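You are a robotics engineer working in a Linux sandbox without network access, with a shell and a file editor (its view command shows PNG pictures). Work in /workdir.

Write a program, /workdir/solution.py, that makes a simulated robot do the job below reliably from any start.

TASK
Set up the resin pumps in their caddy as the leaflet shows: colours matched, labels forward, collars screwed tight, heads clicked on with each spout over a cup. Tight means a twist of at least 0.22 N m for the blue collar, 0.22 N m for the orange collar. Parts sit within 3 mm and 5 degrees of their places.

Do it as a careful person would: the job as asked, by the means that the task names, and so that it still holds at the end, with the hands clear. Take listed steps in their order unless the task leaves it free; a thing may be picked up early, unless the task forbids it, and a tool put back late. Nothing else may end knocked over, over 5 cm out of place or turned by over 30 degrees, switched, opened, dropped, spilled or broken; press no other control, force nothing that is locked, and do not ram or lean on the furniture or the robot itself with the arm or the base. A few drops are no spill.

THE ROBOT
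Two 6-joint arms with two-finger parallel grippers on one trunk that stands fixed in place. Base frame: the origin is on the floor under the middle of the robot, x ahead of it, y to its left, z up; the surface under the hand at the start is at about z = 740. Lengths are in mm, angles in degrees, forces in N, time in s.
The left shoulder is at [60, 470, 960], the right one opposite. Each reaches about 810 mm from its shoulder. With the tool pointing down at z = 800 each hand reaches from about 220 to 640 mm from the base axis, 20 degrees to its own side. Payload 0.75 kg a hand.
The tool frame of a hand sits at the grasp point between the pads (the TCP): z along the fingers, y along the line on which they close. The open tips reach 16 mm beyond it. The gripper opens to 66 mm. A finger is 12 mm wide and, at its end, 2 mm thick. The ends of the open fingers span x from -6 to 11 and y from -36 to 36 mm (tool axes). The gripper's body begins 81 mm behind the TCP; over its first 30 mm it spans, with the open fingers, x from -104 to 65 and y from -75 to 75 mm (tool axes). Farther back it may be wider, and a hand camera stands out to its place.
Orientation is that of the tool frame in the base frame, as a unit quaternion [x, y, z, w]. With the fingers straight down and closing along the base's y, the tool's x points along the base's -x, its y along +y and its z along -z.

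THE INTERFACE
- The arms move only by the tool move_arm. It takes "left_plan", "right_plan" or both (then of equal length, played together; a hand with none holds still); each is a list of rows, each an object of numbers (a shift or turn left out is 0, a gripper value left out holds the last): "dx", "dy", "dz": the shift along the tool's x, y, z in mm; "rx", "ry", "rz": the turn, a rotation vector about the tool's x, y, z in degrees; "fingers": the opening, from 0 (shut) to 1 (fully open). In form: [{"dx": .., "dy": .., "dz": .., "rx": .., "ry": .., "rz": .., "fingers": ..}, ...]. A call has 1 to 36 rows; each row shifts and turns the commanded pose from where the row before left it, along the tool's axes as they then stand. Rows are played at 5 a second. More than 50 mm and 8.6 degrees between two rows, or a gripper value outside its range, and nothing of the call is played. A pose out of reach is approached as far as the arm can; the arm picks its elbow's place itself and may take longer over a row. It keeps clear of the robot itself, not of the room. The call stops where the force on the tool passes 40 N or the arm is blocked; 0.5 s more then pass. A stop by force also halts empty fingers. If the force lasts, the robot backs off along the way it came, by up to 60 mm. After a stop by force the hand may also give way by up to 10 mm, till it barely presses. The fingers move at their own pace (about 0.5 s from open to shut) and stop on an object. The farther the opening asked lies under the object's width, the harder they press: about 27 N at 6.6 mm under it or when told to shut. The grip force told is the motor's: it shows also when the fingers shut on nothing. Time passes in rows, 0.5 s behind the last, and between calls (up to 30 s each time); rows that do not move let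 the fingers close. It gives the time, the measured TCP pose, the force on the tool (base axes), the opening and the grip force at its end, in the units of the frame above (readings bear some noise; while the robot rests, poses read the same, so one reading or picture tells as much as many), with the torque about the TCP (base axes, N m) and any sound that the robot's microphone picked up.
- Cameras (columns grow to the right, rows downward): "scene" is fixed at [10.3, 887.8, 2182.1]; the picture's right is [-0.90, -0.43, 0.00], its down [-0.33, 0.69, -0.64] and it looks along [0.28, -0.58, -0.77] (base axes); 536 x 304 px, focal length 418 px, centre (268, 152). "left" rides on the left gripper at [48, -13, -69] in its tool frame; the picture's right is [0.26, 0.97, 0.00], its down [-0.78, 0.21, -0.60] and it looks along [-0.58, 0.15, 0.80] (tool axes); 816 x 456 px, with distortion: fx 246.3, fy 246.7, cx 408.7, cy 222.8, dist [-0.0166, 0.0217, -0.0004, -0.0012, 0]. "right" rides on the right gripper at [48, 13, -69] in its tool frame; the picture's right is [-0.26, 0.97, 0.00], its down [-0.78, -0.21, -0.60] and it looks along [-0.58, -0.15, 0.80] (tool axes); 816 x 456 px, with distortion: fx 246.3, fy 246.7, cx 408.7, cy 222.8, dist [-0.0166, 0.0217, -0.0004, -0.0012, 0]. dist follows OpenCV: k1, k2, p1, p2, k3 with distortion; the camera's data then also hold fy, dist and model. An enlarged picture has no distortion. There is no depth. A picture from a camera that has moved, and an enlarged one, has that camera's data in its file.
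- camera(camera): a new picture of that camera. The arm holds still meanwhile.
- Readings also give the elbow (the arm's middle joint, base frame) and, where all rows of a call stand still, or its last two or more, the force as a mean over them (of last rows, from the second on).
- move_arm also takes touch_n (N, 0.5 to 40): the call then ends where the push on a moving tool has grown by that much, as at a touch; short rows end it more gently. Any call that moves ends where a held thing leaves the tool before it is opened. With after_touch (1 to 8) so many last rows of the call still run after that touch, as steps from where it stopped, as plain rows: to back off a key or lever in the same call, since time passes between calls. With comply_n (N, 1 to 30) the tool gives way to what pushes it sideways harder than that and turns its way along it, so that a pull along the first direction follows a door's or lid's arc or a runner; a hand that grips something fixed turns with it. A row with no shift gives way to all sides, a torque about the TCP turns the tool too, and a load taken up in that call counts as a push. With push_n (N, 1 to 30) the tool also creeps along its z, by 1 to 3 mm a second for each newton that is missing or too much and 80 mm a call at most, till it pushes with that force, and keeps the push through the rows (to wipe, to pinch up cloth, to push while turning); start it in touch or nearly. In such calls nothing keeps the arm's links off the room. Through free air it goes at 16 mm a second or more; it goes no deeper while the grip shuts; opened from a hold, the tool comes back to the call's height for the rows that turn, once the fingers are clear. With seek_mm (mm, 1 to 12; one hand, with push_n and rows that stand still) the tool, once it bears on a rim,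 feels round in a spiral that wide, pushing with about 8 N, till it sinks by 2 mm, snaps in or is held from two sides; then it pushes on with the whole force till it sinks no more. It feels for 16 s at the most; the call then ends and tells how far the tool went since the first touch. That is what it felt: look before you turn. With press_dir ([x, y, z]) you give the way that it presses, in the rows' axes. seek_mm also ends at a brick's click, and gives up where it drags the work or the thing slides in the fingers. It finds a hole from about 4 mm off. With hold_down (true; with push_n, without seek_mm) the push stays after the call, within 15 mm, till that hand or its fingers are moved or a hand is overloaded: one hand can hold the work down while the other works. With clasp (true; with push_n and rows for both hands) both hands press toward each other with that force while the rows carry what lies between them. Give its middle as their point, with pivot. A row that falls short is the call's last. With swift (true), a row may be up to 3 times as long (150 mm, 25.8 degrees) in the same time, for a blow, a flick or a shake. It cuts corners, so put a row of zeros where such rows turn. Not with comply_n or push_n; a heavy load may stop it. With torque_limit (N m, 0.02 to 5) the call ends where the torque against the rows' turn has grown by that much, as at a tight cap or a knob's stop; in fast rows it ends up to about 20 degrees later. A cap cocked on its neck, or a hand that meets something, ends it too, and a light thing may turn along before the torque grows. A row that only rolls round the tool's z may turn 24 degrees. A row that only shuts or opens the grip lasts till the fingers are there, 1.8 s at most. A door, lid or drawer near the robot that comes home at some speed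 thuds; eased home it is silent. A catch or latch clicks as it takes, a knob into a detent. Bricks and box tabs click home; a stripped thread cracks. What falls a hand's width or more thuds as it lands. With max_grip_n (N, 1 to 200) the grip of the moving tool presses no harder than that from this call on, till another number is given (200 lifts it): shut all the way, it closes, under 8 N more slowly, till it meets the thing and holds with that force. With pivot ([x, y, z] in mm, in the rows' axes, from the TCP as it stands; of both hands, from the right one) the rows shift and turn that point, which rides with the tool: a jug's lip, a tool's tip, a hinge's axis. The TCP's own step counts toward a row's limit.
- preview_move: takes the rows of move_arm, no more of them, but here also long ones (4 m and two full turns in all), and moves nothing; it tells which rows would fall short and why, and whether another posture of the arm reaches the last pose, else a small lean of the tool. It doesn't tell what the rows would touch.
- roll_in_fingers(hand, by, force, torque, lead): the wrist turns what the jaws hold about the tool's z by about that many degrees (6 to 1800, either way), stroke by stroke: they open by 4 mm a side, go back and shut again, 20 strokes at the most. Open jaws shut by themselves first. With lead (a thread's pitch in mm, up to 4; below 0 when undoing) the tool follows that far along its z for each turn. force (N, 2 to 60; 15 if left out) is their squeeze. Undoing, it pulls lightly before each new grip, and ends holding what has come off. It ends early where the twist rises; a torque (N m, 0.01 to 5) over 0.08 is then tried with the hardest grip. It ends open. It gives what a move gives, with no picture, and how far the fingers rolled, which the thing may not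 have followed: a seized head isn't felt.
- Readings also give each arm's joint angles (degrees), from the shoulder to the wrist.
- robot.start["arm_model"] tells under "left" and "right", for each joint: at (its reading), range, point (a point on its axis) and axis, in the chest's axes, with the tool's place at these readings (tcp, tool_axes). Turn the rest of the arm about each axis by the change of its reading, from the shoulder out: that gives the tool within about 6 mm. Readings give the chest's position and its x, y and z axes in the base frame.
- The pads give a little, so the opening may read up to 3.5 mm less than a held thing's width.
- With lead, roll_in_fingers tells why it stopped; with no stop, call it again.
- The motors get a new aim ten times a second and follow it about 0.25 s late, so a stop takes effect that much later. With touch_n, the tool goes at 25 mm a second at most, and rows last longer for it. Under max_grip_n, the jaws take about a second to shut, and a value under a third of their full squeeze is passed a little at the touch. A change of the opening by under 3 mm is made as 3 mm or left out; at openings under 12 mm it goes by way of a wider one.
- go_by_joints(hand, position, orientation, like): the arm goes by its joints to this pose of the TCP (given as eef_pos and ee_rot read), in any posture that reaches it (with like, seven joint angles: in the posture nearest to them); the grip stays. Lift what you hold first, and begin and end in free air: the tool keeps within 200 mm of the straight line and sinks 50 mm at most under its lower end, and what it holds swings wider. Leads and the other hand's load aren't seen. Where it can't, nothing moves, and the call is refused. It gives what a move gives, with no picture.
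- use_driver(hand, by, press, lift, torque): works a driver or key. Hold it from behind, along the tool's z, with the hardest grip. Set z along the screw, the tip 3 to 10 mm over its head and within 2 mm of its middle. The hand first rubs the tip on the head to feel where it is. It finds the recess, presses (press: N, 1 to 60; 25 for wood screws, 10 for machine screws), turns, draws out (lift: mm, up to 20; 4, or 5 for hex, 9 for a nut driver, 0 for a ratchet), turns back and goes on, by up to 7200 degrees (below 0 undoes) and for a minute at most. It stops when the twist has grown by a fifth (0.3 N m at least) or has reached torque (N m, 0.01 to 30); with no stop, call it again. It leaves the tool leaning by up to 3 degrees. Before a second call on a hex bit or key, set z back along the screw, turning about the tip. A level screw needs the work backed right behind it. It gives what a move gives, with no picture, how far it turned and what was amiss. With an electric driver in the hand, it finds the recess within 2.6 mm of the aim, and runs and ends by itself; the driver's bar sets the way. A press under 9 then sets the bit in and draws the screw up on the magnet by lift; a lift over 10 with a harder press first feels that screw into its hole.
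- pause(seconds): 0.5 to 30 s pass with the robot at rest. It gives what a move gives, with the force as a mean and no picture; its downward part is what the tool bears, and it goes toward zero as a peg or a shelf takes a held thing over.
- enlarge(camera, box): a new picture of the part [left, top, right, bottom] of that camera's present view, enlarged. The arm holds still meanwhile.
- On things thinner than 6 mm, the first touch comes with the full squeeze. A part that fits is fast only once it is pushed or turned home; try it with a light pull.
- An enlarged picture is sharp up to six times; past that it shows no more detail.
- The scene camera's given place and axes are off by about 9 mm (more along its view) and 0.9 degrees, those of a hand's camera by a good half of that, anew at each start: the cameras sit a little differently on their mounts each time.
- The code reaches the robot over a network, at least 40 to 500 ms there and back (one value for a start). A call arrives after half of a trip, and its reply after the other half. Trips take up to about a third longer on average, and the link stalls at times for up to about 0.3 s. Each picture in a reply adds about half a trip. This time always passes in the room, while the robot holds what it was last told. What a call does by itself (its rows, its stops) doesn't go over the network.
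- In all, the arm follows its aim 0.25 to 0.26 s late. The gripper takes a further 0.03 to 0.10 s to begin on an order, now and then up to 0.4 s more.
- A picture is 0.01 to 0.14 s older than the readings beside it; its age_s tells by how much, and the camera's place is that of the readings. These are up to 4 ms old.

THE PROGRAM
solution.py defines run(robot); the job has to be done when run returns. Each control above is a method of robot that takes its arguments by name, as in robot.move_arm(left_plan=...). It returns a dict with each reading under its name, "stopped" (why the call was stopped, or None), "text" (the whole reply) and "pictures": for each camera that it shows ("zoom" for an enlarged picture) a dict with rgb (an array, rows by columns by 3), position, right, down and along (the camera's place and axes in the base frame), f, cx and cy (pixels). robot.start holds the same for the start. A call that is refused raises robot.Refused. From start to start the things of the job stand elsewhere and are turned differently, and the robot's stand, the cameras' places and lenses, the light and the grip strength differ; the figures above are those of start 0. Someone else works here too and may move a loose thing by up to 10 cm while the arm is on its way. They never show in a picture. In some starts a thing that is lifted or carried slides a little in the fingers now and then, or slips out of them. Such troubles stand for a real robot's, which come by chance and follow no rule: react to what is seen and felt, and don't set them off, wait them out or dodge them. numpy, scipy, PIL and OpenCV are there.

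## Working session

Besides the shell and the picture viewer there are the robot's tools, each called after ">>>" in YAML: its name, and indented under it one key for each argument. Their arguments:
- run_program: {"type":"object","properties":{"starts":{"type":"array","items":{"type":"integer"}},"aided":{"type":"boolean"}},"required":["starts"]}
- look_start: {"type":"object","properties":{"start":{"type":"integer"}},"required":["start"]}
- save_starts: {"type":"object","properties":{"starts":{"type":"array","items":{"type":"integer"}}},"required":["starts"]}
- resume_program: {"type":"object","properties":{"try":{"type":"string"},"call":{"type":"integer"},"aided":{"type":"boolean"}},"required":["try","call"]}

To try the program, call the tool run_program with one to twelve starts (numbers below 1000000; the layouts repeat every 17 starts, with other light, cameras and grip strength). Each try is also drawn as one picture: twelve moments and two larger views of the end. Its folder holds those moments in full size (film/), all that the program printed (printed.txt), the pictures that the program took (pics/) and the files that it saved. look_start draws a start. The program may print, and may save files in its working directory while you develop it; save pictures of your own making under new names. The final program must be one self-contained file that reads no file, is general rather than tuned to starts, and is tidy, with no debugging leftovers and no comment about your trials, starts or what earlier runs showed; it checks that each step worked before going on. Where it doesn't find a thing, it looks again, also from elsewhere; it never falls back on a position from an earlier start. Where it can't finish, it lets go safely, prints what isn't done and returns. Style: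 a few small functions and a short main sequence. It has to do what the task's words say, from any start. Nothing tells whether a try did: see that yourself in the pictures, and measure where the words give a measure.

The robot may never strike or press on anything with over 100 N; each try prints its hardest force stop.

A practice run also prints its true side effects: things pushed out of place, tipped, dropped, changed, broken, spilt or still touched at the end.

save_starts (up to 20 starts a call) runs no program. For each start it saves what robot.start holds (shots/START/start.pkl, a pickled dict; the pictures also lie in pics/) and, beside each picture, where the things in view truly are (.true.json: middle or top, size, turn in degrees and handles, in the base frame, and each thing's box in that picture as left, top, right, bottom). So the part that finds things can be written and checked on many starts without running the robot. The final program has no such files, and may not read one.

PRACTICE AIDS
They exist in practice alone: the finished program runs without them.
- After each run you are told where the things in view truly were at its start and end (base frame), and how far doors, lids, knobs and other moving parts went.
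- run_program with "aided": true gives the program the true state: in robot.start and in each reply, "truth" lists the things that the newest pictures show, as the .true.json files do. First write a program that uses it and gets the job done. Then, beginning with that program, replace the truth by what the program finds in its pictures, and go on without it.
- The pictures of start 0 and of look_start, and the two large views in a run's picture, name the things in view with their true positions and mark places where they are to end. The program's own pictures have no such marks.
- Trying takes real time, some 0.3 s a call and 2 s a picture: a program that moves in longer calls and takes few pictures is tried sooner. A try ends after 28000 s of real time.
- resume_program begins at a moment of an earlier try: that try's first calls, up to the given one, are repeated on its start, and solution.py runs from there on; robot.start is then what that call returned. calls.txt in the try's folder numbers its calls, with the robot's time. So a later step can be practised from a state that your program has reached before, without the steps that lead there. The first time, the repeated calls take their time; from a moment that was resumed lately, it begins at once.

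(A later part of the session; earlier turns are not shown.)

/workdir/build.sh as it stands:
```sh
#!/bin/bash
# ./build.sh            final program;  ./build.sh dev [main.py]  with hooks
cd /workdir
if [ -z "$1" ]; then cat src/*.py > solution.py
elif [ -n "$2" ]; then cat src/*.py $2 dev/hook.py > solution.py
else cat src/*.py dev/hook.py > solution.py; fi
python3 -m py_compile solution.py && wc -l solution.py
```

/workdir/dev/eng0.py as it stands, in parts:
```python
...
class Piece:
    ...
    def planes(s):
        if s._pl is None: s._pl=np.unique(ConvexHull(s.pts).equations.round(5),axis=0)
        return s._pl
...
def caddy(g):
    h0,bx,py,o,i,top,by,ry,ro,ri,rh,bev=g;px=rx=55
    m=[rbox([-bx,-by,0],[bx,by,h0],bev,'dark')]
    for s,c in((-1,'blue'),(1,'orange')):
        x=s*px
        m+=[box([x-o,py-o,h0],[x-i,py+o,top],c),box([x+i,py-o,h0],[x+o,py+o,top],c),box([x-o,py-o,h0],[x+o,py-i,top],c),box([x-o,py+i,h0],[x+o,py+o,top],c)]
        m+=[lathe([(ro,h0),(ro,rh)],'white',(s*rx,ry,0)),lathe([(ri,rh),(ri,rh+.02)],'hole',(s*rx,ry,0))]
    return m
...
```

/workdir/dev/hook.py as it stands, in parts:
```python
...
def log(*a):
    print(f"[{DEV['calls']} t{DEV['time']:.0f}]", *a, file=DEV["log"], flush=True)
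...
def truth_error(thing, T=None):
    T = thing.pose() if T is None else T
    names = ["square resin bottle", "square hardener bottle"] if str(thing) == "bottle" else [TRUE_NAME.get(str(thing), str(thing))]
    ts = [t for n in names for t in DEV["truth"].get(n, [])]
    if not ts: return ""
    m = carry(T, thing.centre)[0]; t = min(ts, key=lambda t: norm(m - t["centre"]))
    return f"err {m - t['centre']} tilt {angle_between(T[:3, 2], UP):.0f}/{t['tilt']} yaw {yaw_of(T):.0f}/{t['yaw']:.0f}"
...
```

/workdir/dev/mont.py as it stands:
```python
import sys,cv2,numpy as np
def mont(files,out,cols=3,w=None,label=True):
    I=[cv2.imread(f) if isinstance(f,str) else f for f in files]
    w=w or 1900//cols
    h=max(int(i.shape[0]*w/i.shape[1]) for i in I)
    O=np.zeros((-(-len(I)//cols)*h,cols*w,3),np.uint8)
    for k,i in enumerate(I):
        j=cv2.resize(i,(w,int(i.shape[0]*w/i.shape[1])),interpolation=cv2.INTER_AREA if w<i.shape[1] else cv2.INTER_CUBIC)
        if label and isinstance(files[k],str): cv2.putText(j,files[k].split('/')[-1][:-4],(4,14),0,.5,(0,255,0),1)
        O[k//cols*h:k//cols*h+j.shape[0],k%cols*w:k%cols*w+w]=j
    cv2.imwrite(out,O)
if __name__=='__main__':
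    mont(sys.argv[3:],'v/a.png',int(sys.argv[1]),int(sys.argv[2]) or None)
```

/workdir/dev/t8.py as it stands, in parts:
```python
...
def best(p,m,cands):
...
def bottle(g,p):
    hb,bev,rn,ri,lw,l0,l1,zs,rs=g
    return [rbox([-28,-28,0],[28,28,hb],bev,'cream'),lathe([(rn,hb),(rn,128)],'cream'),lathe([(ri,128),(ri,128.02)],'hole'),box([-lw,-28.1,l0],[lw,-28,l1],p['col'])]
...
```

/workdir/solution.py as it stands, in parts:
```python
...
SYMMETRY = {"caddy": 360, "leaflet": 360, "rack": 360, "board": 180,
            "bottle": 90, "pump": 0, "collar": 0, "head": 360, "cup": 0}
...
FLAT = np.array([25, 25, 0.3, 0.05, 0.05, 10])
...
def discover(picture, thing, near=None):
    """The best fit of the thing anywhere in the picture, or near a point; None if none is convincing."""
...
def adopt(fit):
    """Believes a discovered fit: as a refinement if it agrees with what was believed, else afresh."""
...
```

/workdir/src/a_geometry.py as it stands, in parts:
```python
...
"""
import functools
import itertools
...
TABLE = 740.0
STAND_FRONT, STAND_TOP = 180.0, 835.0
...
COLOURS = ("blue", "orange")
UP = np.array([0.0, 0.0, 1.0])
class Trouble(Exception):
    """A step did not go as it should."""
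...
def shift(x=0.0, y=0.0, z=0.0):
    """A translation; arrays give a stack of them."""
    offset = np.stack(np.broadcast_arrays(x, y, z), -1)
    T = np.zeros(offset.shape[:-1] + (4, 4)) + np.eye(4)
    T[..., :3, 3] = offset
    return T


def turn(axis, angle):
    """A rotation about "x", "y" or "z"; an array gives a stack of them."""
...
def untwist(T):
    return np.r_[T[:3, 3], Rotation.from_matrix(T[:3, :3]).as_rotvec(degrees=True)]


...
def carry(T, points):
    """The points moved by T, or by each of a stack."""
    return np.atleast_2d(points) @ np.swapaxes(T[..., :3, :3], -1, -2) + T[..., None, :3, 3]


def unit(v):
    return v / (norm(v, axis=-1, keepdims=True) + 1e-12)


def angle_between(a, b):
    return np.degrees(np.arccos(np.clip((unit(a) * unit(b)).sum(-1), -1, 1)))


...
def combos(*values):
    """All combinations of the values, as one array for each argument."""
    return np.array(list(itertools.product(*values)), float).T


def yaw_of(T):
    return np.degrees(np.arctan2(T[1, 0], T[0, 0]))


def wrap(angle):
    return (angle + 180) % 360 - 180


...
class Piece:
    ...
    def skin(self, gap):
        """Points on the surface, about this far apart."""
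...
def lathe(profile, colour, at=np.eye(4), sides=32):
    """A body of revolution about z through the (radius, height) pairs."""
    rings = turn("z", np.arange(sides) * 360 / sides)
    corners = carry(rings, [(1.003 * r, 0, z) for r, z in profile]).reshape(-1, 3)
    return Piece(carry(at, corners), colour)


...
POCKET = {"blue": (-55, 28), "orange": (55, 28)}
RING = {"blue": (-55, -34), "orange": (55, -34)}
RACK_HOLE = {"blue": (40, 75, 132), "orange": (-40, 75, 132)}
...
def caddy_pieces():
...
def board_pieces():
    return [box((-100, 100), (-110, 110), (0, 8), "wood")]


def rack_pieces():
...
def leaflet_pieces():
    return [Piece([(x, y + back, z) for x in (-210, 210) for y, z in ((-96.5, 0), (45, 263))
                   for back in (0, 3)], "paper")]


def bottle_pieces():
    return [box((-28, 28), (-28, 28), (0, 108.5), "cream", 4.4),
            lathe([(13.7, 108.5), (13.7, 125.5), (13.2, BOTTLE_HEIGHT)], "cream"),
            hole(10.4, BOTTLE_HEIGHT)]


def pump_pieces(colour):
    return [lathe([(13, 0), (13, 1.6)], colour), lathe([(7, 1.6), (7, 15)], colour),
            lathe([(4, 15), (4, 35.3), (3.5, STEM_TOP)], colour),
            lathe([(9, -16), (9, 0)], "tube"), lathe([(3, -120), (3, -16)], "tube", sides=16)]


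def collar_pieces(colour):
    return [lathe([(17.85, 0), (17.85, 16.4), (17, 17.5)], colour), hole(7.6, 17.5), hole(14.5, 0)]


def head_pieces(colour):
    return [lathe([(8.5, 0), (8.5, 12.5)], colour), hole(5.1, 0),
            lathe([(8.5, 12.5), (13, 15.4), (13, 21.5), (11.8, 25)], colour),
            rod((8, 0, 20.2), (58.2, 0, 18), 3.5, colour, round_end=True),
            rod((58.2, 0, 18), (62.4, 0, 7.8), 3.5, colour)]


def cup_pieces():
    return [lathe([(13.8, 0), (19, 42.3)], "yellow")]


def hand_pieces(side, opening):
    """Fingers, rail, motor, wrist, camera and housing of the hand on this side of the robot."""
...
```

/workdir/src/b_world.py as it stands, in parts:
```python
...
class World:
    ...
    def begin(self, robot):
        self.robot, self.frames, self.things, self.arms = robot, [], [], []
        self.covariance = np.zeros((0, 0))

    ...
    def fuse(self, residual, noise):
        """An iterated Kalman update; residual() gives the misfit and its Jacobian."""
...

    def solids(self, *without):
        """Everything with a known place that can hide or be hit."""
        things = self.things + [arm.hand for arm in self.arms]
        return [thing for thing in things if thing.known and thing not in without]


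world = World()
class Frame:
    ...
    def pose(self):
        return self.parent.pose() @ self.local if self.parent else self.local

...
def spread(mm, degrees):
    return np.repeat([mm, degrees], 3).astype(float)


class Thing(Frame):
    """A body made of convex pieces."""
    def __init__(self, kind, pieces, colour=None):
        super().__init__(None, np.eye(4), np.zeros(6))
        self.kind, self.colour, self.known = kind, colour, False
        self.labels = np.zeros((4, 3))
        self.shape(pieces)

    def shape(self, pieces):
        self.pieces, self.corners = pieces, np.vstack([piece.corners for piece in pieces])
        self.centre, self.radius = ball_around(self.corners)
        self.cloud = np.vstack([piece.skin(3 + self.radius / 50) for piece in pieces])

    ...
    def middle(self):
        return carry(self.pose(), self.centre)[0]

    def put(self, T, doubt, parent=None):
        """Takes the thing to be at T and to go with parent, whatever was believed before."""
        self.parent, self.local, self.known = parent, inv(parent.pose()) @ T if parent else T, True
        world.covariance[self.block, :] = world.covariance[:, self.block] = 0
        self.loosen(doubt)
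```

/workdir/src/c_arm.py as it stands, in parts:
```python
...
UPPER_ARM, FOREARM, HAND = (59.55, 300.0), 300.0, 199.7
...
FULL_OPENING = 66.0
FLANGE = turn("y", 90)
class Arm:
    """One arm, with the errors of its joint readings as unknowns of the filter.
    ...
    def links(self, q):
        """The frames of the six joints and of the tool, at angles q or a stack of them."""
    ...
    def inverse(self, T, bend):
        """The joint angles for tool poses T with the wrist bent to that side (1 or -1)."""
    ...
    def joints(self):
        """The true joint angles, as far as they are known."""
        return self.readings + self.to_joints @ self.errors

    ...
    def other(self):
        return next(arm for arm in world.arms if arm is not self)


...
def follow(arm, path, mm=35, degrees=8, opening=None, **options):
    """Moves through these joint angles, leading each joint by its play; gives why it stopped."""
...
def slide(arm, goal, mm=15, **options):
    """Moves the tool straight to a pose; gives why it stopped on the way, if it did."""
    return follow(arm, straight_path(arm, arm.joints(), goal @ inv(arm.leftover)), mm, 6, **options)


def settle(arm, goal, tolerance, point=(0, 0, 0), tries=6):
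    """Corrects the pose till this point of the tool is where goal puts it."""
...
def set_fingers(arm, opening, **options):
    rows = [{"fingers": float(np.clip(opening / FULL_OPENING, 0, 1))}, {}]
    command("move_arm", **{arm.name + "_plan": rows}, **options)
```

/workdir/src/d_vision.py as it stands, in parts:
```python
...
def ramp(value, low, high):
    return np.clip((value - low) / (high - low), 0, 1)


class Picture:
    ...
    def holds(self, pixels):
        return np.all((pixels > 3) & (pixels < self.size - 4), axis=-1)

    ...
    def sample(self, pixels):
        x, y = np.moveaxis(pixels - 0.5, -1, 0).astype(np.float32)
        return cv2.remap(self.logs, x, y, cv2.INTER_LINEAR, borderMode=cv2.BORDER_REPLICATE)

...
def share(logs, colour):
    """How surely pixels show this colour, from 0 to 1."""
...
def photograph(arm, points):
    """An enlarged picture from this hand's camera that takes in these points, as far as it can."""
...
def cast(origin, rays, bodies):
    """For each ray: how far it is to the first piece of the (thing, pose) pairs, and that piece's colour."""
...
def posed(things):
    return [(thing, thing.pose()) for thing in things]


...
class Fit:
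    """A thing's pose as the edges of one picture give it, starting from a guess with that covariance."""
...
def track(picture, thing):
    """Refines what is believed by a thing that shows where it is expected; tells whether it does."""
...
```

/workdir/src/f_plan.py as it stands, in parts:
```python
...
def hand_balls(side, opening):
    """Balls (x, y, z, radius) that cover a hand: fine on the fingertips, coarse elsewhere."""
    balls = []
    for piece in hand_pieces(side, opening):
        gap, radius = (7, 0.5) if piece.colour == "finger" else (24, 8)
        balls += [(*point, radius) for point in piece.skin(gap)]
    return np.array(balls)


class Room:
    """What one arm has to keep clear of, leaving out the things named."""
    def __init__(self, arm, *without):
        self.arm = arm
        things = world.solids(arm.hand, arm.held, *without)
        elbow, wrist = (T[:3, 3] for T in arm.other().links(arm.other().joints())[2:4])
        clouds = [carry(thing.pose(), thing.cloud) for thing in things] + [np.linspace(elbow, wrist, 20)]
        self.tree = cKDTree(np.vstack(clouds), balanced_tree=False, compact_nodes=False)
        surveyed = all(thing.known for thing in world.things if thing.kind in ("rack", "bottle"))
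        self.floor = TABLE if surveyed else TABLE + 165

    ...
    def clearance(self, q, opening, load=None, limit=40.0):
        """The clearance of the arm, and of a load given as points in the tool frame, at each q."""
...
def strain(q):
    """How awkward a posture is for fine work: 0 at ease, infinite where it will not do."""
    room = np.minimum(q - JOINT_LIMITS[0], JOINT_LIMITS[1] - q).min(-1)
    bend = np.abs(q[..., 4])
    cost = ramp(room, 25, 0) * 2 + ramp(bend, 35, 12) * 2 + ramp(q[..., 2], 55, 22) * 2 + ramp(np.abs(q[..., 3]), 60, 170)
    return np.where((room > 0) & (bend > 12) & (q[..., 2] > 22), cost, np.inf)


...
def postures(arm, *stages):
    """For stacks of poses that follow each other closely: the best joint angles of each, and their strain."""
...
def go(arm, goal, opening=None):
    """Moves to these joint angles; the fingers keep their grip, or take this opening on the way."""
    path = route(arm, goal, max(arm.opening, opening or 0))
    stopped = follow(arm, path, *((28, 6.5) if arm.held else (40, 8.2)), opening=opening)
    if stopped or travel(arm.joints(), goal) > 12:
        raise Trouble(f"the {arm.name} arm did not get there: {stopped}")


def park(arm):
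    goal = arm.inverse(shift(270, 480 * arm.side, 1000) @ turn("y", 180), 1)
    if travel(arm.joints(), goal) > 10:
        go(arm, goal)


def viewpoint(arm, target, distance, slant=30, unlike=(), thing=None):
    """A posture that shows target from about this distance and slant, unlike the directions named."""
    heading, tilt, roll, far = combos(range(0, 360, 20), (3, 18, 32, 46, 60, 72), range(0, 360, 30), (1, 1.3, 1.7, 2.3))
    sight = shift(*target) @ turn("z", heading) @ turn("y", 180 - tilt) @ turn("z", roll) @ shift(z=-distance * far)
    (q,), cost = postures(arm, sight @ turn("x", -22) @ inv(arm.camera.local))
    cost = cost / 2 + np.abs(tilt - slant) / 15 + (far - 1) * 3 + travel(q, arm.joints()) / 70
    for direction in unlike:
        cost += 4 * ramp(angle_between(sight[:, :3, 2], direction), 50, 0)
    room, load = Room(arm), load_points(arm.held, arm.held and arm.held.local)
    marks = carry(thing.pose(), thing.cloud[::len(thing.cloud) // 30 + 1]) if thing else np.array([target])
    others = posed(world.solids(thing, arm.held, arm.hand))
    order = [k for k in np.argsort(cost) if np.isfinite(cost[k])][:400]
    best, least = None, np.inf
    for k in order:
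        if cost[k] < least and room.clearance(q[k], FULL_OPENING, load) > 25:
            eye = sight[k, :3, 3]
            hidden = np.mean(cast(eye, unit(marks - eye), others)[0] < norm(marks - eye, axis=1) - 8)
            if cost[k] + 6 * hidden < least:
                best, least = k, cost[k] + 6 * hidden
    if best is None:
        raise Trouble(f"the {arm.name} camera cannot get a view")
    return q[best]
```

View /workdir/v/a.png

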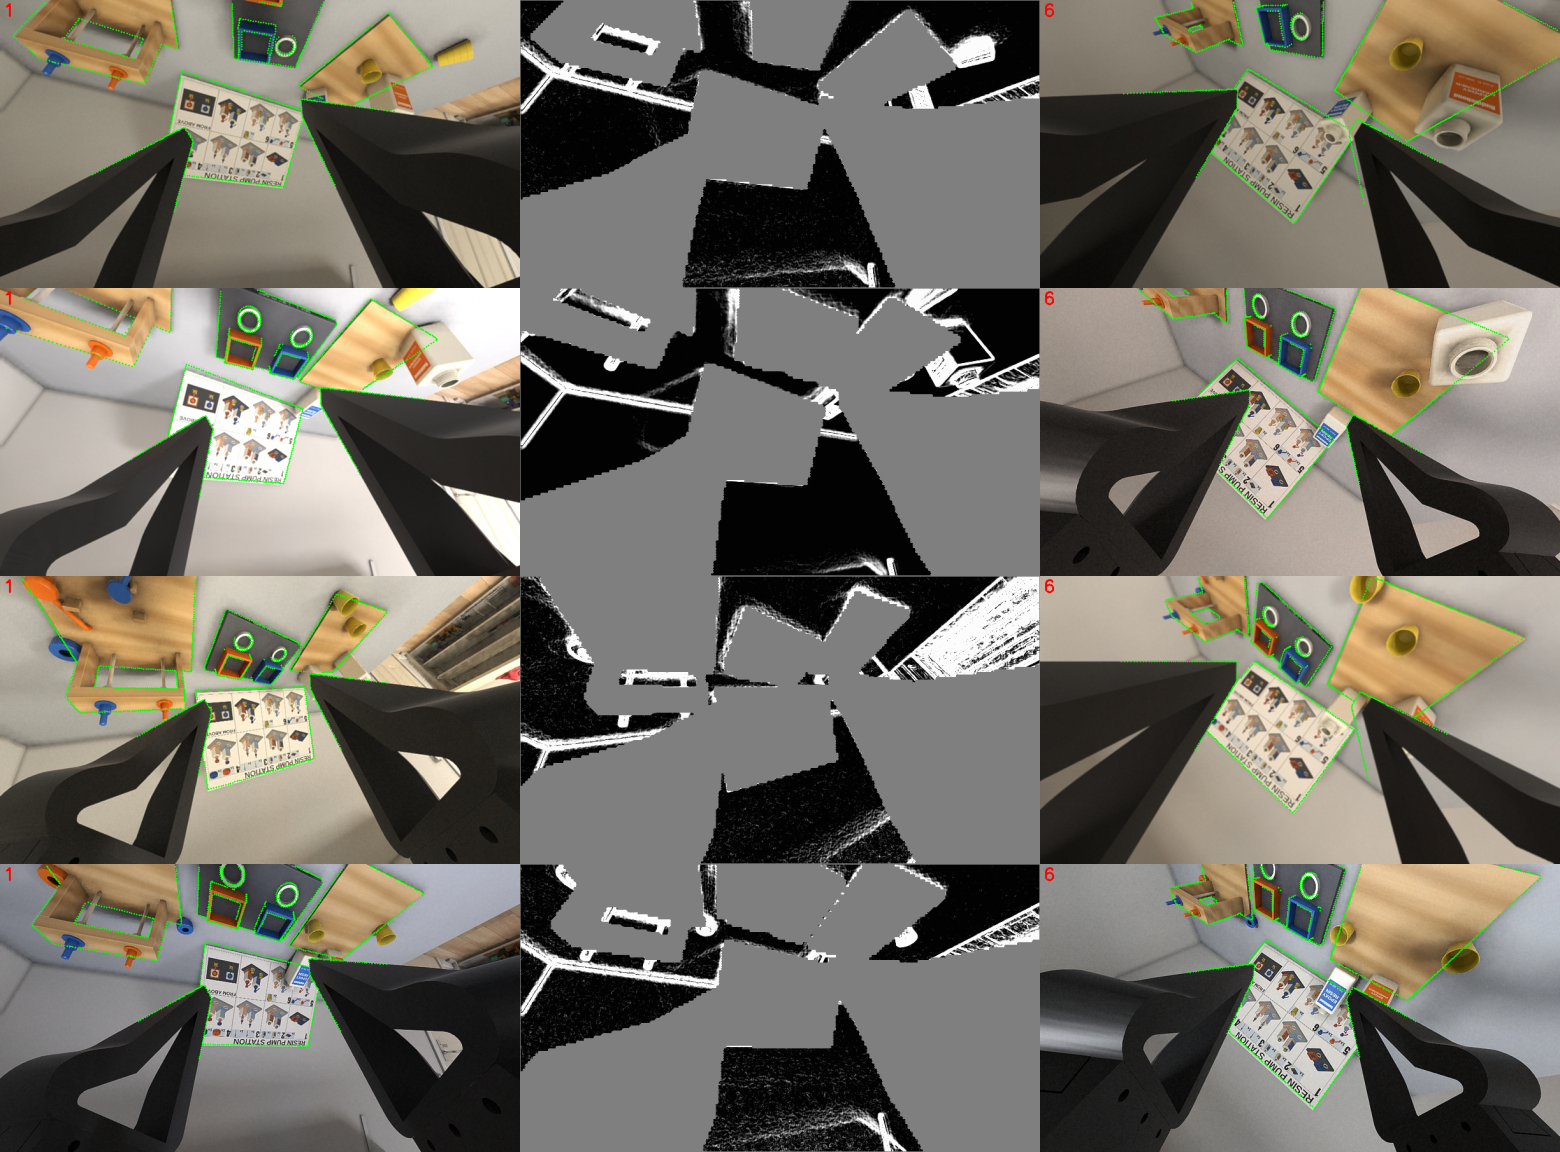

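```bash
cd /workdir; python3 - <<'E'
p='src/e_find.py';s=open(p).read()
s=s.replace('''def place_leaflet(leaflet, pictures):
    """Stands the leaflet where its face shows print, its border an edge and its surroundings neither."""''','''def place_leaflet(leaflet, picture):
    """Stands the leaflet where its face shows print, its border an edge and its surroundings neither."""''')
s=s.replace("maps, draw = [busyness(picture) for picture in pictures], np.random.default_rng(0)","busy, draw = busyness(picture), np.random.default_rng(0)")
s=s.replace('''        score = 0
        for picture, busy in zip(pictures, maps):
            x, y = picture.pixels(places).clip(0, picture.size - 1).astype(int).T
            score += cv2.GaussianBlur(busy, (0, 0), blur)[y, x].reshape(len(trials), -1) @ weights
''','''        x, y = picture.pixels(places).clip(0, picture.size - 1).astype(int).T
        score = cv2.GaussianBlur(busy, (0, 0), blur)[y, x].reshape(len(trials), -1) @ weights
''')
s=s.replace('''    leaflet.put(shift(*best[0, :2], TABLE) @ turn("z", best[0, 2]), np.zeros(6))
    return score.max()
''','''    if score.max() > 60:
        leaflet.put(shift(*best[0, :2], TABLE) @ turn("z", best[0, 2]), np.zeros(6))
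''')
open(p,'w').write(s)

p='src/b_world.py';s=open(p).read()
s=s.replace('''    def solids(self, *without):''','''    def all(self, *kinds):
        return [thing for thing in self.things if thing.kind in kinds]

    def one(self, kind, colour=None):
        return next(thing for thing in self.all(kind) if thing.colour == colour)

    def solids(self, *without):''')
s=s.replace('''        self.labels = np.zeros((4, 3))
''','''        self.labels = np.zeros((4, 3))  # of a bottle: how often each face showed blue, orange or blank
''')
s=s.replace('''    def put(self, T''','''    def marks(self, count, margin=0.0):
        """Some points on the thing, in the base frame, or this much farther out."""
        points = self.cloud[::len(self.cloud) // count + 1]
        return carry(self.pose(), points + margin * unit(points - self.centre))

    def put(self, T''')
open(p,'w').write(s)

p='src/f_plan.py';s=open(p).read()
s=s.replace('''(7, 0.5) if piece.colour''','''(7, -2) if piece.colour''')
s=s.replace('''    """Balls (x, y, z, radius) that cover a hand: fine on the fingertips, coarse elsewhere."""''','''    """Balls (x, y, z, radius) that cover a hand; the fingertips may come closer to things than the rest."""''')
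s=s.replace('''for thing in world.things if thing.kind in ("rack", "bottle"))''','''for thing in world.all("rack", "bottle"))''')
s=s.replace('''    marks = carry(thing.pose(), thing.cloud[::len(thing.cloud) // 30 + 1]) if thing else np.array([target])''','''    marks = thing.marks(30) if thing else np.array([target])''')
open(p,'w').write(s)
E
cat > src/g_look.py <<'E'
# ---------------------------------------------------------------- looking

SEARCH_SPOTS = [(540, -70), (480, -330), (500, 160), (440, -480), (630, 200), (610, -400), (400, 280),
                (330, -80), (300, -320), (300, 150), (640, -200), (560, 380), (300, -520), (580, -560)]


def nearer_arm(point):
    return min(world.arms, key=lambda arm: norm(arm.shoulder - point))


def make_way(arm):
    """Takes the other arm aside, unless it holds something."""
    if not arm.other().held:
        park(arm.other())


def find_fingers(arm):
    """Learns how the camera sits on its mount from where the fingers show."""
    picture = photograph(arm, carry(arm.pose(), combos((-25, 25), (-55, 55), (-25, 25)).T))
    fits = [Fit(picture, arm.hand, arm.pose() @ shift(x, y), np.diag(spread(3, 0.4) ** 2))
            for x in (-6, 0, 6) for y in (-6, 0, 6)]
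    fit = max(fits, key=lambda fit: fit.quality)
    if fit.quality > 0.7:
        world.fuse(fit.residual, fit.noise)
    return fit.quality > 0.7


def read_label(picture, bottle):
    """Counts, for each face that shows, the points that are blue, orange or blank."""
    x, z = combos(np.linspace(-19, 19, 7), np.linspace(34, 85, 9))
    eye, others = picture.eye(), posed(world.solids(bottle))
    for face in range(4):
        T = bottle.pose() @ turn("z", 90 * face)
        points = carry(T, np.c_[x, np.full(len(x), -28), z])
        pixels, rays = picture.pixels(points), unit(points - eye)
        shown = picture.holds(pixels) & (rays @ T[:3, 1] > 0.2) & (cast(eye, rays, others)[0] > norm(points - eye, axis=1))
        votes = [share(picture.sample(pixels[None])[0], colour)[shown].sum() for colour in COLOURS]
        bottle.labels[face] += votes + [shown.sum() - sum(votes)]


def confirm(picture, thing):
    """Tells whether a thing shows where it is believed to be, and learns what the picture tells of it."""
    found = track(picture, thing)
    if found and thing.kind == "bottle":
        read_label(picture, thing)
    return found


def glance(arm, thing):
    """Looks at a thing from where the arm stands; tells whether it is where it was believed to be."""
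    return confirm(photograph(arm, thing.marks(100, 12)), thing)


def recognise(arm, thing):
    """Looks at a thing from where the arm stands, and round about if it has moved; tells whether it was found."""
    if glance(arm, thing):
        return True
    fit = discover(photograph(arm, thing.marks(100, 110)), thing, thing.middle())
    if fit:
        adopt(fit)
    return bool(fit) and glance(arm, thing)


def view(arm, thing, slant=30, unlike=()):
    """Brings the camera to where it sees the thing, and gives the direction of view."""
    make_way(arm)
    go(arm, viewpoint(arm, thing.middle(), 130 + thing.radius, slant, unlike, thing), FULL_OPENING)
    return thing.middle() - arm.camera.pose()[:3, 3]


def scan(arm, spot, things, slant):
    """Looks over the table round a spot for these things."""
    make_way(arm)
    go(arm, viewpoint(arm, spot, 330, slant), FULL_OPENING)
    picture = photograph(arm, spot + combos((-140, 140), (-140, 140), (0, 60)).T)
    for thing in world.all("caddy", "rack", "board"):
        if thing.known:
            track(picture, thing)
    for thing in things:
        fit = not thing.known and discover(picture, thing)
        if fit:
            adopt(fit)
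            confirm(picture, thing)


def search(*things, near=None):
    """Looks over the table, from one place after another, till these things are found."""
    spots = [np.array([*spot, TABLE + 10]) for spot in SEARCH_SPOTS]
    if near is not None:
        spots.sort(key=lambda spot: norm(spot - near))
    for slant, spot in itertools.product((15, 45), spots):
        if not all(thing.known for thing in things):
            with contextlib.suppress(Trouble):
                scan(nearer_arm(spot), spot, things, slant)
    missing = [str(thing) for thing in things if not thing.known]
    if missing:
        raise Trouble("cannot find the " + ", ".join(missing))


def locate(thing, views=2, arm=None):
    """Makes sure where a thing is by seeing it from several sides; searches for it if it is gone."""
    for _ in range(3):
        search(thing, near=thing.middle())
        looker, directions, found = arm or nearer_arm(thing.middle()), [], 0
        for slant in (15, 45, 35, 25, 50)[:views + 2]:
            directions.append(view(looker, thing, slant, directions))
            found += recognise(looker, thing)
            if found == views:
                return
        if found:
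            return
        thing.known = False
    raise Trouble(f"cannot make out the {thing}")


def find_leaflet(arm, leaflet):
    for y in (-60, 60, -180):
        if not leaflet.known:
            spot = np.array([660, y, TABLE + 10])
            go(arm, viewpoint(arm, spot, 470, 50), FULL_OPENING)
            place_leaflet(leaflet, photograph(arm, spot + combos((-150, 350), (-400, 400), (0, 300)).T))


def survey():
    """Finds everything on the table, and learns the errors of both arms from the caddy."""
    caddy, rack, (left, right) = world.one("caddy"), world.one("rack"), world.arms
    for arm in world.arms:
        park(arm)
        for y in (350, 250, 150):
            if find_fingers(arm):
                break
            go(arm, viewpoint(arm, np.array([300, y * arm.side, TABLE]), 330, 10))
    for arm in (right, left):
        locate(caddy, 4, arm)
    search(rack, world.one("board"))
    for pump in world.all("pump"):
        pump.put(rack.pose() @ shift(*RACK_HOLE[pump.colour]), spread(1.5, 1.5))
    make_way(right)
    find_leaflet(right, world.one("leaflet"))
    loose = world.all("bottle", "collar", "head", "cup")
    search(*loose)
    for thing in sorted(loose, key=lambda thing: thing.middle()[1]):
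        locate(thing, 1)


E
cat > src/h_grip.py <<'E'
# ---------------------------------------------------------------- choosing grips

# Where each kind may be pinched: height on its axis, width, step between the headings that suit, and a cost.
GRIP_SITES = {"bottle": [(119, 27.4, 15, 0.0), (80, 56, 90, 1.0), (55, 56, 90, 1.0)],
              "pump": [(9, 14, 15, 0.0), (27, 8, 15, 0.3)],
              "collar": [(9.5, 35.7, 15, 0.0)],
              "head": [(19, 26, 15, 0.0), (6, 17, 15, 0.5)],
              "cup": [(31, 35, 15, 0.0), (16, 32, 15, 0.5)]}
SQUEEZE = {"caddy": 200, "bottle": 200, "pump": 20, "collar": 20, "head": 20, "cup": 8}
HEADINGS = np.arange(0, 360, 15)
BACK_OFF = 45.0


def opening_for(width):
    return min(width + 20, FULL_OPENING)


def depth_inside(pieces, points):
    """How deep the deepest of the points lies in the pieces; below 0 if all are outside."""
    return max(-(points @ piece.planes[:, :3].T + piece.planes[:, 3]).max(1).min() for piece in pieces)


class Grips:
    """Tool poses in a thing's frame, by heading about its axis and by kind of grip, with widths and costs."""

    def __init__(self, poses, widths, costs=0.0):
        self.poses = turn("z", HEADINGS)[:, None] @ poses
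        self.widths, self.costs = np.array(widths), costs + np.zeros(self.poses.shape[:2])


@functools.cache
def grips_on(thing):
    """The grips in which the fingers touch nothing of the thing but the place they pinch."""
    kinds = [(*site, lean, short) for site in GRIP_SITES[thing.kind] for lean in range(-180, 180, 10) for short in (0, 5, 10)]
    height, width, step, cost, lean, short = np.transpose(kinds)
    grips = Grips(shift(z=height) @ turn("y", 180 + lean) @ shift(z=-short), width, cost + (short / 10) ** 2)
    hands = {width: hand_pieces(1, width + 5) + hand_pieces(-1, width + 5)[4:5] for width in set(width)}
    period = (SYMMETRY[thing.kind] or 15) // 15
    for heading, kind in itertools.product(range(period), range(len(kinds))):
        if HEADINGS[heading] % step[kind] or depth_inside(hands[width[kind]], carry(inv(grips.poses[heading, kind]), thing.cloud)) > -1.6:
            grips.costs[heading::period, kind] = np.inf
    return grips


class Options:
    """What it costs one arm to take a thing at pose T, or to leave it there, with each of the grips."""

    def __init__(self, arm, thing, T, rise, grips=None):
        self.arm, self.T, self.grips, self.room = arm, T, grips or grips_on(thing), Room(arm, thing, arm.other().hand)
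        self.costs, self.checked = self.grips.costs.copy(), set()
        self.q, usable = np.zeros((3, *self.costs.shape, 6)), np.isfinite(self.costs)
        tool = T @ self.grips.poses[usable]
        self.q[:, usable], cost = postures(arm, tool @ shift(z=-BACK_OFF), tool, shift(z=rise) @ tool)
        self.costs[usable] += cost

    def check(self, grip):
        """Adds to a grip's cost for want of clearance; tells whether that was done before."""
        if grip in self.checked:
            return True
        self.checked.add(grip)
        back, at, up = self.q[:, grip[0], grip[1]]
        opening = opening_for(self.grips.widths[grip[1]])
        gap = self.room.clearance(at, opening, limit=16)
        if gap > 4:
            gap = min(gap, self.room.clearance(np.array([back, (back + at) / 2, (at + up) / 2, up]), opening, limit=16).min())
        self.costs[grip] += 3 * ramp(gap, 16, 4) ** 2 if gap > 4 else np.inf
        return False

    def ranked(self):
        """The usable grips, the cheapest first."""
        given = np.zeros(self.costs.shape)
        while np.isfinite((self.costs + given).min()):
            grip = np.unravel_index((self.costs + given).argmin(), given.shape)
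            if self.check(grip):
                given[grip] = np.inf
                yield grip


def best_pair(take, leave, turns):
    """The cheapest grip for taking and leaving a thing that may end turned by so many headings: cost, grip, turn."""
    ahead = (np.array(turns)[:, None] + np.arange(len(HEADINGS))) % len(HEADINGS)
    while True:
        totals = take.costs + leave.costs[ahead]
        index, heading, kind = np.unravel_index(totals.argmin(), totals.shape)
        if not np.isfinite(totals.min()) or take.check((heading, kind)) and leave.check((ahead[index, heading], kind)):
            return totals.min(), (heading, kind), turns[index]


E
sed -i 's/^import functools/import contextlib\nimport functools/' src/a_geometry.py
python3 - <<'E'
p='/workdir/src/f_plan.py';s=open(p).read()
s=s.replace('''        elbow, wrist = (T[:3, 3] for T in arm.other().links(arm.other().joints())[2:4])
        clouds = [carry(thing.pose(), thing.cloud) for thing in things] + [np.linspace(elbow, wrist, 20)]
''','''        clouds = [carry(thing.pose(), thing.cloud) for thing in things] + [np.zeros((1, 3))]
        if arm.other().hand in things:
            forearm = lathe([(30, 0), (30, FOREARM + 30)], "robot", FLANGE, 8).skin(20)
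            clouds.append(carry(arm.other().links(arm.other().joints())[2], forearm))
''')
open(p,'w').write(s)
E
cd dev; cat > u4.py <<'E'
from off import *
L,R=world.arms
for t in world.things:
    if t.kind in GRIP_SITES and t.colour!='orange':
        t0=time.time();g=grips_on(t);print(t,np.isfinite(g.costs).sum(),round(time.time()-t0,1))
def setup(x,y,yaw,stage):
    C=shift(x,y,TABLE)@turn('z',yaw);world.one('caddy').put(C,np.zeros(6));world.one('rack').put(shift(520,-350,TABLE)@turn('z',-90),np.zeros(6))
    for c,b in zip(COLOURS,world.all('bottle')):
        B=C@shift(*POCKET[c],16);b.put(B,np.zeros(6))
        world.one('pump',c).put(B@shift(z=128),np.zeros(6));world.one('collar',c).put(B@shift(z=114),np.zeros(6));world.one('head',c).put(B@shift(z=152)@turn('z',-90),np.zeros(6))
    for c,u in zip(COLOURS,world.all('cup')): u.put(C@shift(*RING[c],16),np.zeros(6))
    return C
for x,y,yaw in [(305,-65,-90),(305,-65,-110),(320,-80,-90),(320,-80,-120),(340,-100,-90),(340,-90,-120),(320,-50,-150),(310,-40,180),(300,-70,-60),(290,-70,90)]:
    C=setup(x,y,yaw,0);out=[]
    for c,u in zip(COLOURS,world.all('cup')):
        P=C@shift(*POCKET[c],0)
        v=[postures(R,(P@shift(z=z)@turn('y',180))[None])[1][0] for z in(160,215)]
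        out.append(f'{c} vert {v[0]:.1f} {v[1]:.1f}')
        for arm in (L,R):
            o=Options(arm,u,u.pose(),20);gs=list(itertools.islice(o.ranked(),40))
            leans=sorted({int(round(angle_between(o.grips.poses[g][:3,2],-UP)))*(1 if o.grips.poses[g][2,0]<0 else -1) for g in gs})
            out.append(f'{arm.name[0]} {o.costs[gs[0]]:.1f} {leans}' if gs else f'{arm.name[0]} -')
    print(x,y,yaw,*out,sep=' | ')
E
python3 u4.py
```

```text
bottle 1116 1.0
blue pump 1296 0.1
blue collar 2592 0.0
blue head 1311 1.7
cup 4224 0.1
bottle 1116 1.0
cup 4224 0.1
305 | -65 | -90 | blue vert 0.3 0.5 | l - | r - | orange vert 0.0 0.0 | l - | r -
305 | -65 | -110 | blue vert 1.7 1.8 | l 3.7 [-60, 60] | r - | orange vert 1.4 1.4 | l - | r -
320 | -80 | -90 | blue vert 0.1 0.2 | l - | r - | orange vert 0.0 0.0 | l - | r -
320 | -80 | -120 | blue vert inf inf | l 2.0 [-60, -50, 50, 60, 70] | r - | orange vert inf inf | l - | r -
340 | -100 | -90 | blue vert 0.0 0.0 | l - | r - | orange vert 0.0 0.0 | l - | r -
340 | -90 | -120 | blue vert inf inf | l 1.4 [-60, -50, -40, 50, 60, 70] | r 1.6 [50] | orange vert 1.8 1.8 | l - | r -
320 | -50 | -150 | blue vert 0.9 1.0 | l 0.5 [-60, -50, 50, 60] | r 4.1 [50] | orange vert 0.4 0.4 | l 3.5 [-50] | r -
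310 | -40 | 180 | blue vert 0.0 0.0 | l 0.5 [-60, -50, 50, 60] | r - | orange vert 0.0 0.0 | l 1.1 [-60, -50, -40, 50, 60, 70] | r -
300 | -70 | -60 | blue vert 0.0 0.0 | l - | r - | orange vert 0.0 0.0 | l - | r 2.4 [-60, -50, -40, 50, 60, 70]
290 | -70 | 90 | blue vert 0.0 0.0 | l - | r 1.3 [-60, -50, -40, 50, 60] | orange vert 0.0 0.0 | l 3.0 [-60, -50, -40, 50, 60, 70] | r 2.6 [-60, -50, -40, 50, 60]
```

```bash
cd /workdir/dev; python3 - <<'E'
exec(open('u4.py').read().split('for x,y,yaw in')[0].replace('print(t,','(t,'))
world.one('board').put(shift(500,145,TABLE)@turn('z',-90),np.zeros(6))
for yaw in (-120,-135,-150,-165,-180,-195):
  for x,y in ((305,-40),(305,-70),(330,-50),(330,-80),(355,-80),(355,-110),(385,-110)):
    C=setup(x,y,yaw,0);out=[]
    for c,u in zip(COLOURS,world.all('cup')):
        P=C@shift(*POCKET[c],0)
        q=R.inverse(P@shift(z=215)@turn('y',180),1)
        out.append(f'q3 {q[2]:.0f} L')
        o=Options(L,u,u.pose(),20);g=next(o.ranked(),None)
        out.append(f'{o.costs[g]:.1f}' if g else '-')
    print(yaw,x,y,*out,end=' | ')
  print()
E
```

```text
-120 305 -40 q3 42 L 2.4 q3 86 L - | -120 305 -70 q3 56 L 2.5 q3 93 L - | -120 330 -50 q3 38 L 1.7 q3 84 L - | -120 330 -80 q3 53 L 2.0 q3 91 L - | -120 355 -80 q3 44 L 0.9 q3 86 L - | -120 355 -110 q3 56 L 1.2 q3 92 L - | -120 385 -110 q3 46 L 1.2 q3 86 L 3.1 | 
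-135 305 -40 q3 47 L 1.1 q3 88 L - | -135 305 -70 q3 59 L 1.3 q3 94 L - | -135 330 -50 q3 43 L 0.7 q3 86 L 4.5 | -135 330 -80 q3 56 L 1.0 q3 93 L 4.9 | -135 355 -80 q3 48 L 0.7 q3 89 L 4.9 | -135 355 -110 q3 59 L 1.2 q3 95 L 5.2 | -135 385 -110 q3 49 L 1.3 q3 89 L 3.6 | 
-150 305 -40 q3 53 L 0.3 q3 88 L - | -150 305 -70 q3 64 L 0.6 q3 95 L - | -150 330 -50 q3 50 L 0.5 q3 87 L 3.5 | -150 330 -80 q3 61 L 0.8 q3 94 L 3.7 | -150 355 -80 q3 53 L 1.0 q3 90 L 2.0 | -150 355 -110 q3 63 L 1.5 q3 96 L 2.6 | -150 385 -110 q3 53 L 1.9 q3 90 L 2.1 | 
-165 305 -40 q3 60 L 0.3 q3 87 L 3.4 | -165 305 -70 q3 69 L 0.6 q3 94 L 3.6 | -165 330 -50 q3 56 L 0.4 q3 86 L 1.5 | -165 330 -80 q3 66 L 0.9 q3 93 L 1.6 | -165 355 -80 q3 59 L 1.1 q3 89 L 0.6 | -165 355 -110 q3 68 L 1.5 q3 96 L 1.2 | -165 385 -110 q3 59 L 1.5 q3 91 L 1.3 | 
-180 305 -40 q3 66 L 0.5 q3 85 L 1.4 | -180 305 -70 q3 74 L 0.7 q3 92 L 1.5 | -180 330 -50 q3 63 L 0.9 q3 84 L 0.3 | -180 330 -80 q3 71 L 1.2 q3 91 L 0.4 | -180 355 -80 q3 65 L 1.3 q3 88 L 0.3 | -180 355 -110 q3 73 L 1.5 q3 94 L 0.8 | -180 385 -110 q3 65 L 1.7 q3 89 L 0.9 | 
-195 305 -40 q3 72 L 0.9 q3 81 L 0.3 | -195 305 -70 q3 80 L 1.1 q3 89 L 0.4 | -195 330 -50 q3 69 L 1.2 q3 81 L 0.3 | -195 330 -80 q3 77 L 1.4 q3 88 L 0.3 | -195 355 -80 q3 71 L 1.4 q3 85 L 0.5 | -195 355 -110 q3 78 L 1.7 q3 92 L 0.7 | -195 385 -110 q3 71 L 1.9 q3 87 L 0.9 | 
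```

```bash
cd /workdir; python3 - <<'E'
p='src/h_grip.py';s=open(p).read()
s=s.replace('''    def __init__(self, poses, widths, costs=0.0):
        self.poses = turn("z", HEADINGS)[:, None] @ poses
''','''    def __init__(self, poses, widths, costs=0.0, headings=HEADINGS):
        self.poses = turn("z", headings)[:, None] @ poses
''')
open(p,'w').write(s)
E
cat > src/i_hands.py <<'E'
# ---------------------------------------------------------------- taking and letting go

def has_moved(thing, before):
    change = untwist(inv(before) @ thing.pose())
    return norm(thing.middle() - carry(before, thing.centre)) > 14 or norm(change[3:]) > 14


def close_on(arm, thing, grip, width, posture):
    """Goes to a posture short of the grip, looks, moves in and pinches the thing."""
    before = thing.pose()
    go(arm, posture, opening_for(width))
    for short in (BACK_OFF, 0.55 * BACK_OFF):
        settle(arm, thing.pose() @ grip @ shift(z=-short), 2.5, tries=3)
        if not recognise(arm, thing) or has_moved(thing, before):
            raise Trouble(f"the {thing} is not where it was")
    settle(arm, thing.pose() @ grip @ shift(z=-short), 1.5, tries=3)
    for _ in range(3):
        if not slide(arm, thing.pose() @ grip, 8, touch_n=15):
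            break
    else:
        raise Trouble(f"the fingers met something at the {thing}")
    settle(arm, thing.pose() @ grip, 1.5, tries=3)
    set_fingers(arm, 0, max_grip_n=SQUEEZE[thing.kind])
    if not -7 < arm.opening - width < 5:
        raise Trouble(f"the fingers missed the {thing}")


def let_go(arm, opening):
    """Opens the fingers and draws them back."""
    set_fingers(arm, opening)
    if arm.held:
        arm.held.put(arm.held.pose(), spread(3, 4))
    arm.held = None
    slide(arm, arm.pose() @ shift(z=-BACK_OFF))


# ---------------------------------------------------------------- drawing the caddy within reach

WORK_PLACE = np.array([335.0, -75.0, 180.0])


def flat_pose(place):
    return shift(place[..., 0], place[..., 1], TABLE) @ turn("z", place[..., 2])


def caddy_grips():
    """Grips on the two inner pocket walls together, and for a long reach on one outer wall."""
    y, flip, lean, side = combos((12, 28, 44), (90, -90), range(-40, 41, 10), (-14, -7, 0, 7, 14))
    tips = turn("y", 180 + lean) @ turn("x", side) @ shift(z=-13)
    both = shift(0, y, 24 + np.abs(side) / 3) @ turn("z", flip) @ tips
    one = [shift(x, y, 25) @ turn("z", flip) @ tips for x in (-86, 86)]
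    cost = np.abs(side) / 5 + np.abs(lean) / 40 + np.abs(y - 28) / 30
    return Grips(np.vstack([both] + one), np.repeat([52.5, 4.8, 4.8], len(y)), np.r_[cost, cost + 9, cost + 9], [0])


def caddy_way(caddy, room):
    """Poses along which the caddy slides to the work place, as clear of other things as can be."""
    start = np.r_[caddy.pose()[:2, 3], WORK_PLACE[2] + wrap(yaw_of(caddy.pose()) - WORK_PLACE[2])]
    rim, draw = caddy.pieces[0].skin(14), np.random.default_rng(0)
    rim = rim[(rim[:, 2] < 8) & (np.abs(rim[:, :2] / (110, 75)).max(1) > 0.9)]
    best, least = np.array([start + (WORK_PLACE - start) * share for share in (0, 0.3, 0.6, 1)]), np.inf
    for trial in range(600):
        stops = best + draw.normal(size=(4, 3)) * np.outer((0, 1, 1, 0.3), (1, 1, 0.6)) * trial * (600 - trial) / 4000
        path = np.vstack([np.linspace(a, b, 12, endpoint=False) for a, b in zip(stops, stops[1:])] + [stops[-1]])
        points = carry(flat_pose(path), rim)
        gaps = np.minimum(room.tree.query(points, distance_upper_bound=30)[0], points[..., 0] - STAND_FRONT).min(1)
        cost = (8 * np.maximum(ramp(gaps, 30, 0) - ramp(gaps[0], 30, 0) * (gaps[0] < 20) / 2, 0).max() ** 2 + 4 * ramp(gaps, 30, 0).mean()
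                + norm(np.diff(stops, axis=0) * (1, 1, 1.5), axis=1).sum() / 150 + norm((stops[-1] - WORK_PLACE) / (15, 20, 8)) ** 2)
        if cost < least:
            best, least, way = stops, cost, path
    return flat_pose(way)


def follow_range(arm, room, poses, posture, opening):
    """The joint angles for as many of these tool poses as the arm can go through from a posture."""
    path = arm.inverse(poses, np.sign(posture[4]))
    good = np.isfinite(strain(path)) & (np.abs(np.diff(np.vstack([posture, path]), axis=0)).max(1) < 25)
    path = path[:np.r_[good, False].argmin()]
    return path[:np.r_[room.clearance(path, opening) > 6, False].argmin()] if len(path) else path


def drag_caddy(caddy):
    """Takes the caddy by its pocket walls as far along its way as one grip allows; tells whether it was there."""
    arm = nearer_arm(caddy.middle())
    options = Options(arm, caddy, caddy.pose(), 10, caddy_grips())
    way = caddy_way(caddy, options.room)
    if norm(untwist(inv(caddy.pose()) @ way[-1]) / (15, 15, 99, 99, 99, 8)) < 1:
        return True
    choices = []
    for grip in itertools.islice(options.ranked(), 60):
        width = options.grips.widths[grip[1]]
        path = follow_range(arm, options.room, way @ options.grips.poses[grip], options.q[1][grip], width)
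        if len(path) > 3:
            choices.append((options.costs[grip] + strain(path).mean() - 12 * len(path) / len(way), grip, width, len(path)))
    if not choices:
        raise Trouble("the caddy is out of reach")
    _, grip, width, count = min(choices)
    close_on(arm, caddy, options.grips.poses[grip], width, options.q[0][grip])
    way = way[:count if width > 10 else min(count, 12)]
    stopped = follow(arm, arm.inverse(way @ inv(way[0]) @ arm.pose(), np.sign(arm.joints()[4])), 8, 3)
    T = arm.pose() @ inv(options.grips.poses[grip])
    caddy.put(flat_pose(np.r_[T[:2, 3], yaw_of(T)]), FLAT / 3)
    let_go(arm, opening_for(width))
    locate(caddy, 1, arm)
    return False


E
cat > src/z_main.py <<'E'
def furnish(robot):
    """Sets up the arms and the things to be found."""
    world.begin(robot)
    world.arms += [Arm("left", 1), Arm("right", -1)]
    world.things += [Thing("caddy", caddy_pieces()), Thing("leaflet", leaflet_pieces()),
                     Thing("rack", rack_pieces()), Thing("board", board_pieces())]
    for colour in COLOURS:
        world.things += [Thing("bottle", bottle_pieces()), Thing("pump", pump_pieces(colour), colour),
                         Thing("collar", collar_pieces(colour), colour), Thing("head", head_pieces(colour), colour),
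                         Thing("cup", cup_pieces())]


def run(robot):
    furnish(robot)
    survey()
    for t in world.things: log("SURVEY", t, t.known, t.middle(), truth_error(t), t.labels.round().tolist() if t.kind == "bottle" else "")
    for _ in range(4):
        if drag_caddy(world.one("caddy")):
            break
E
./build.sh dev
```

```text
1537 solution.py
```

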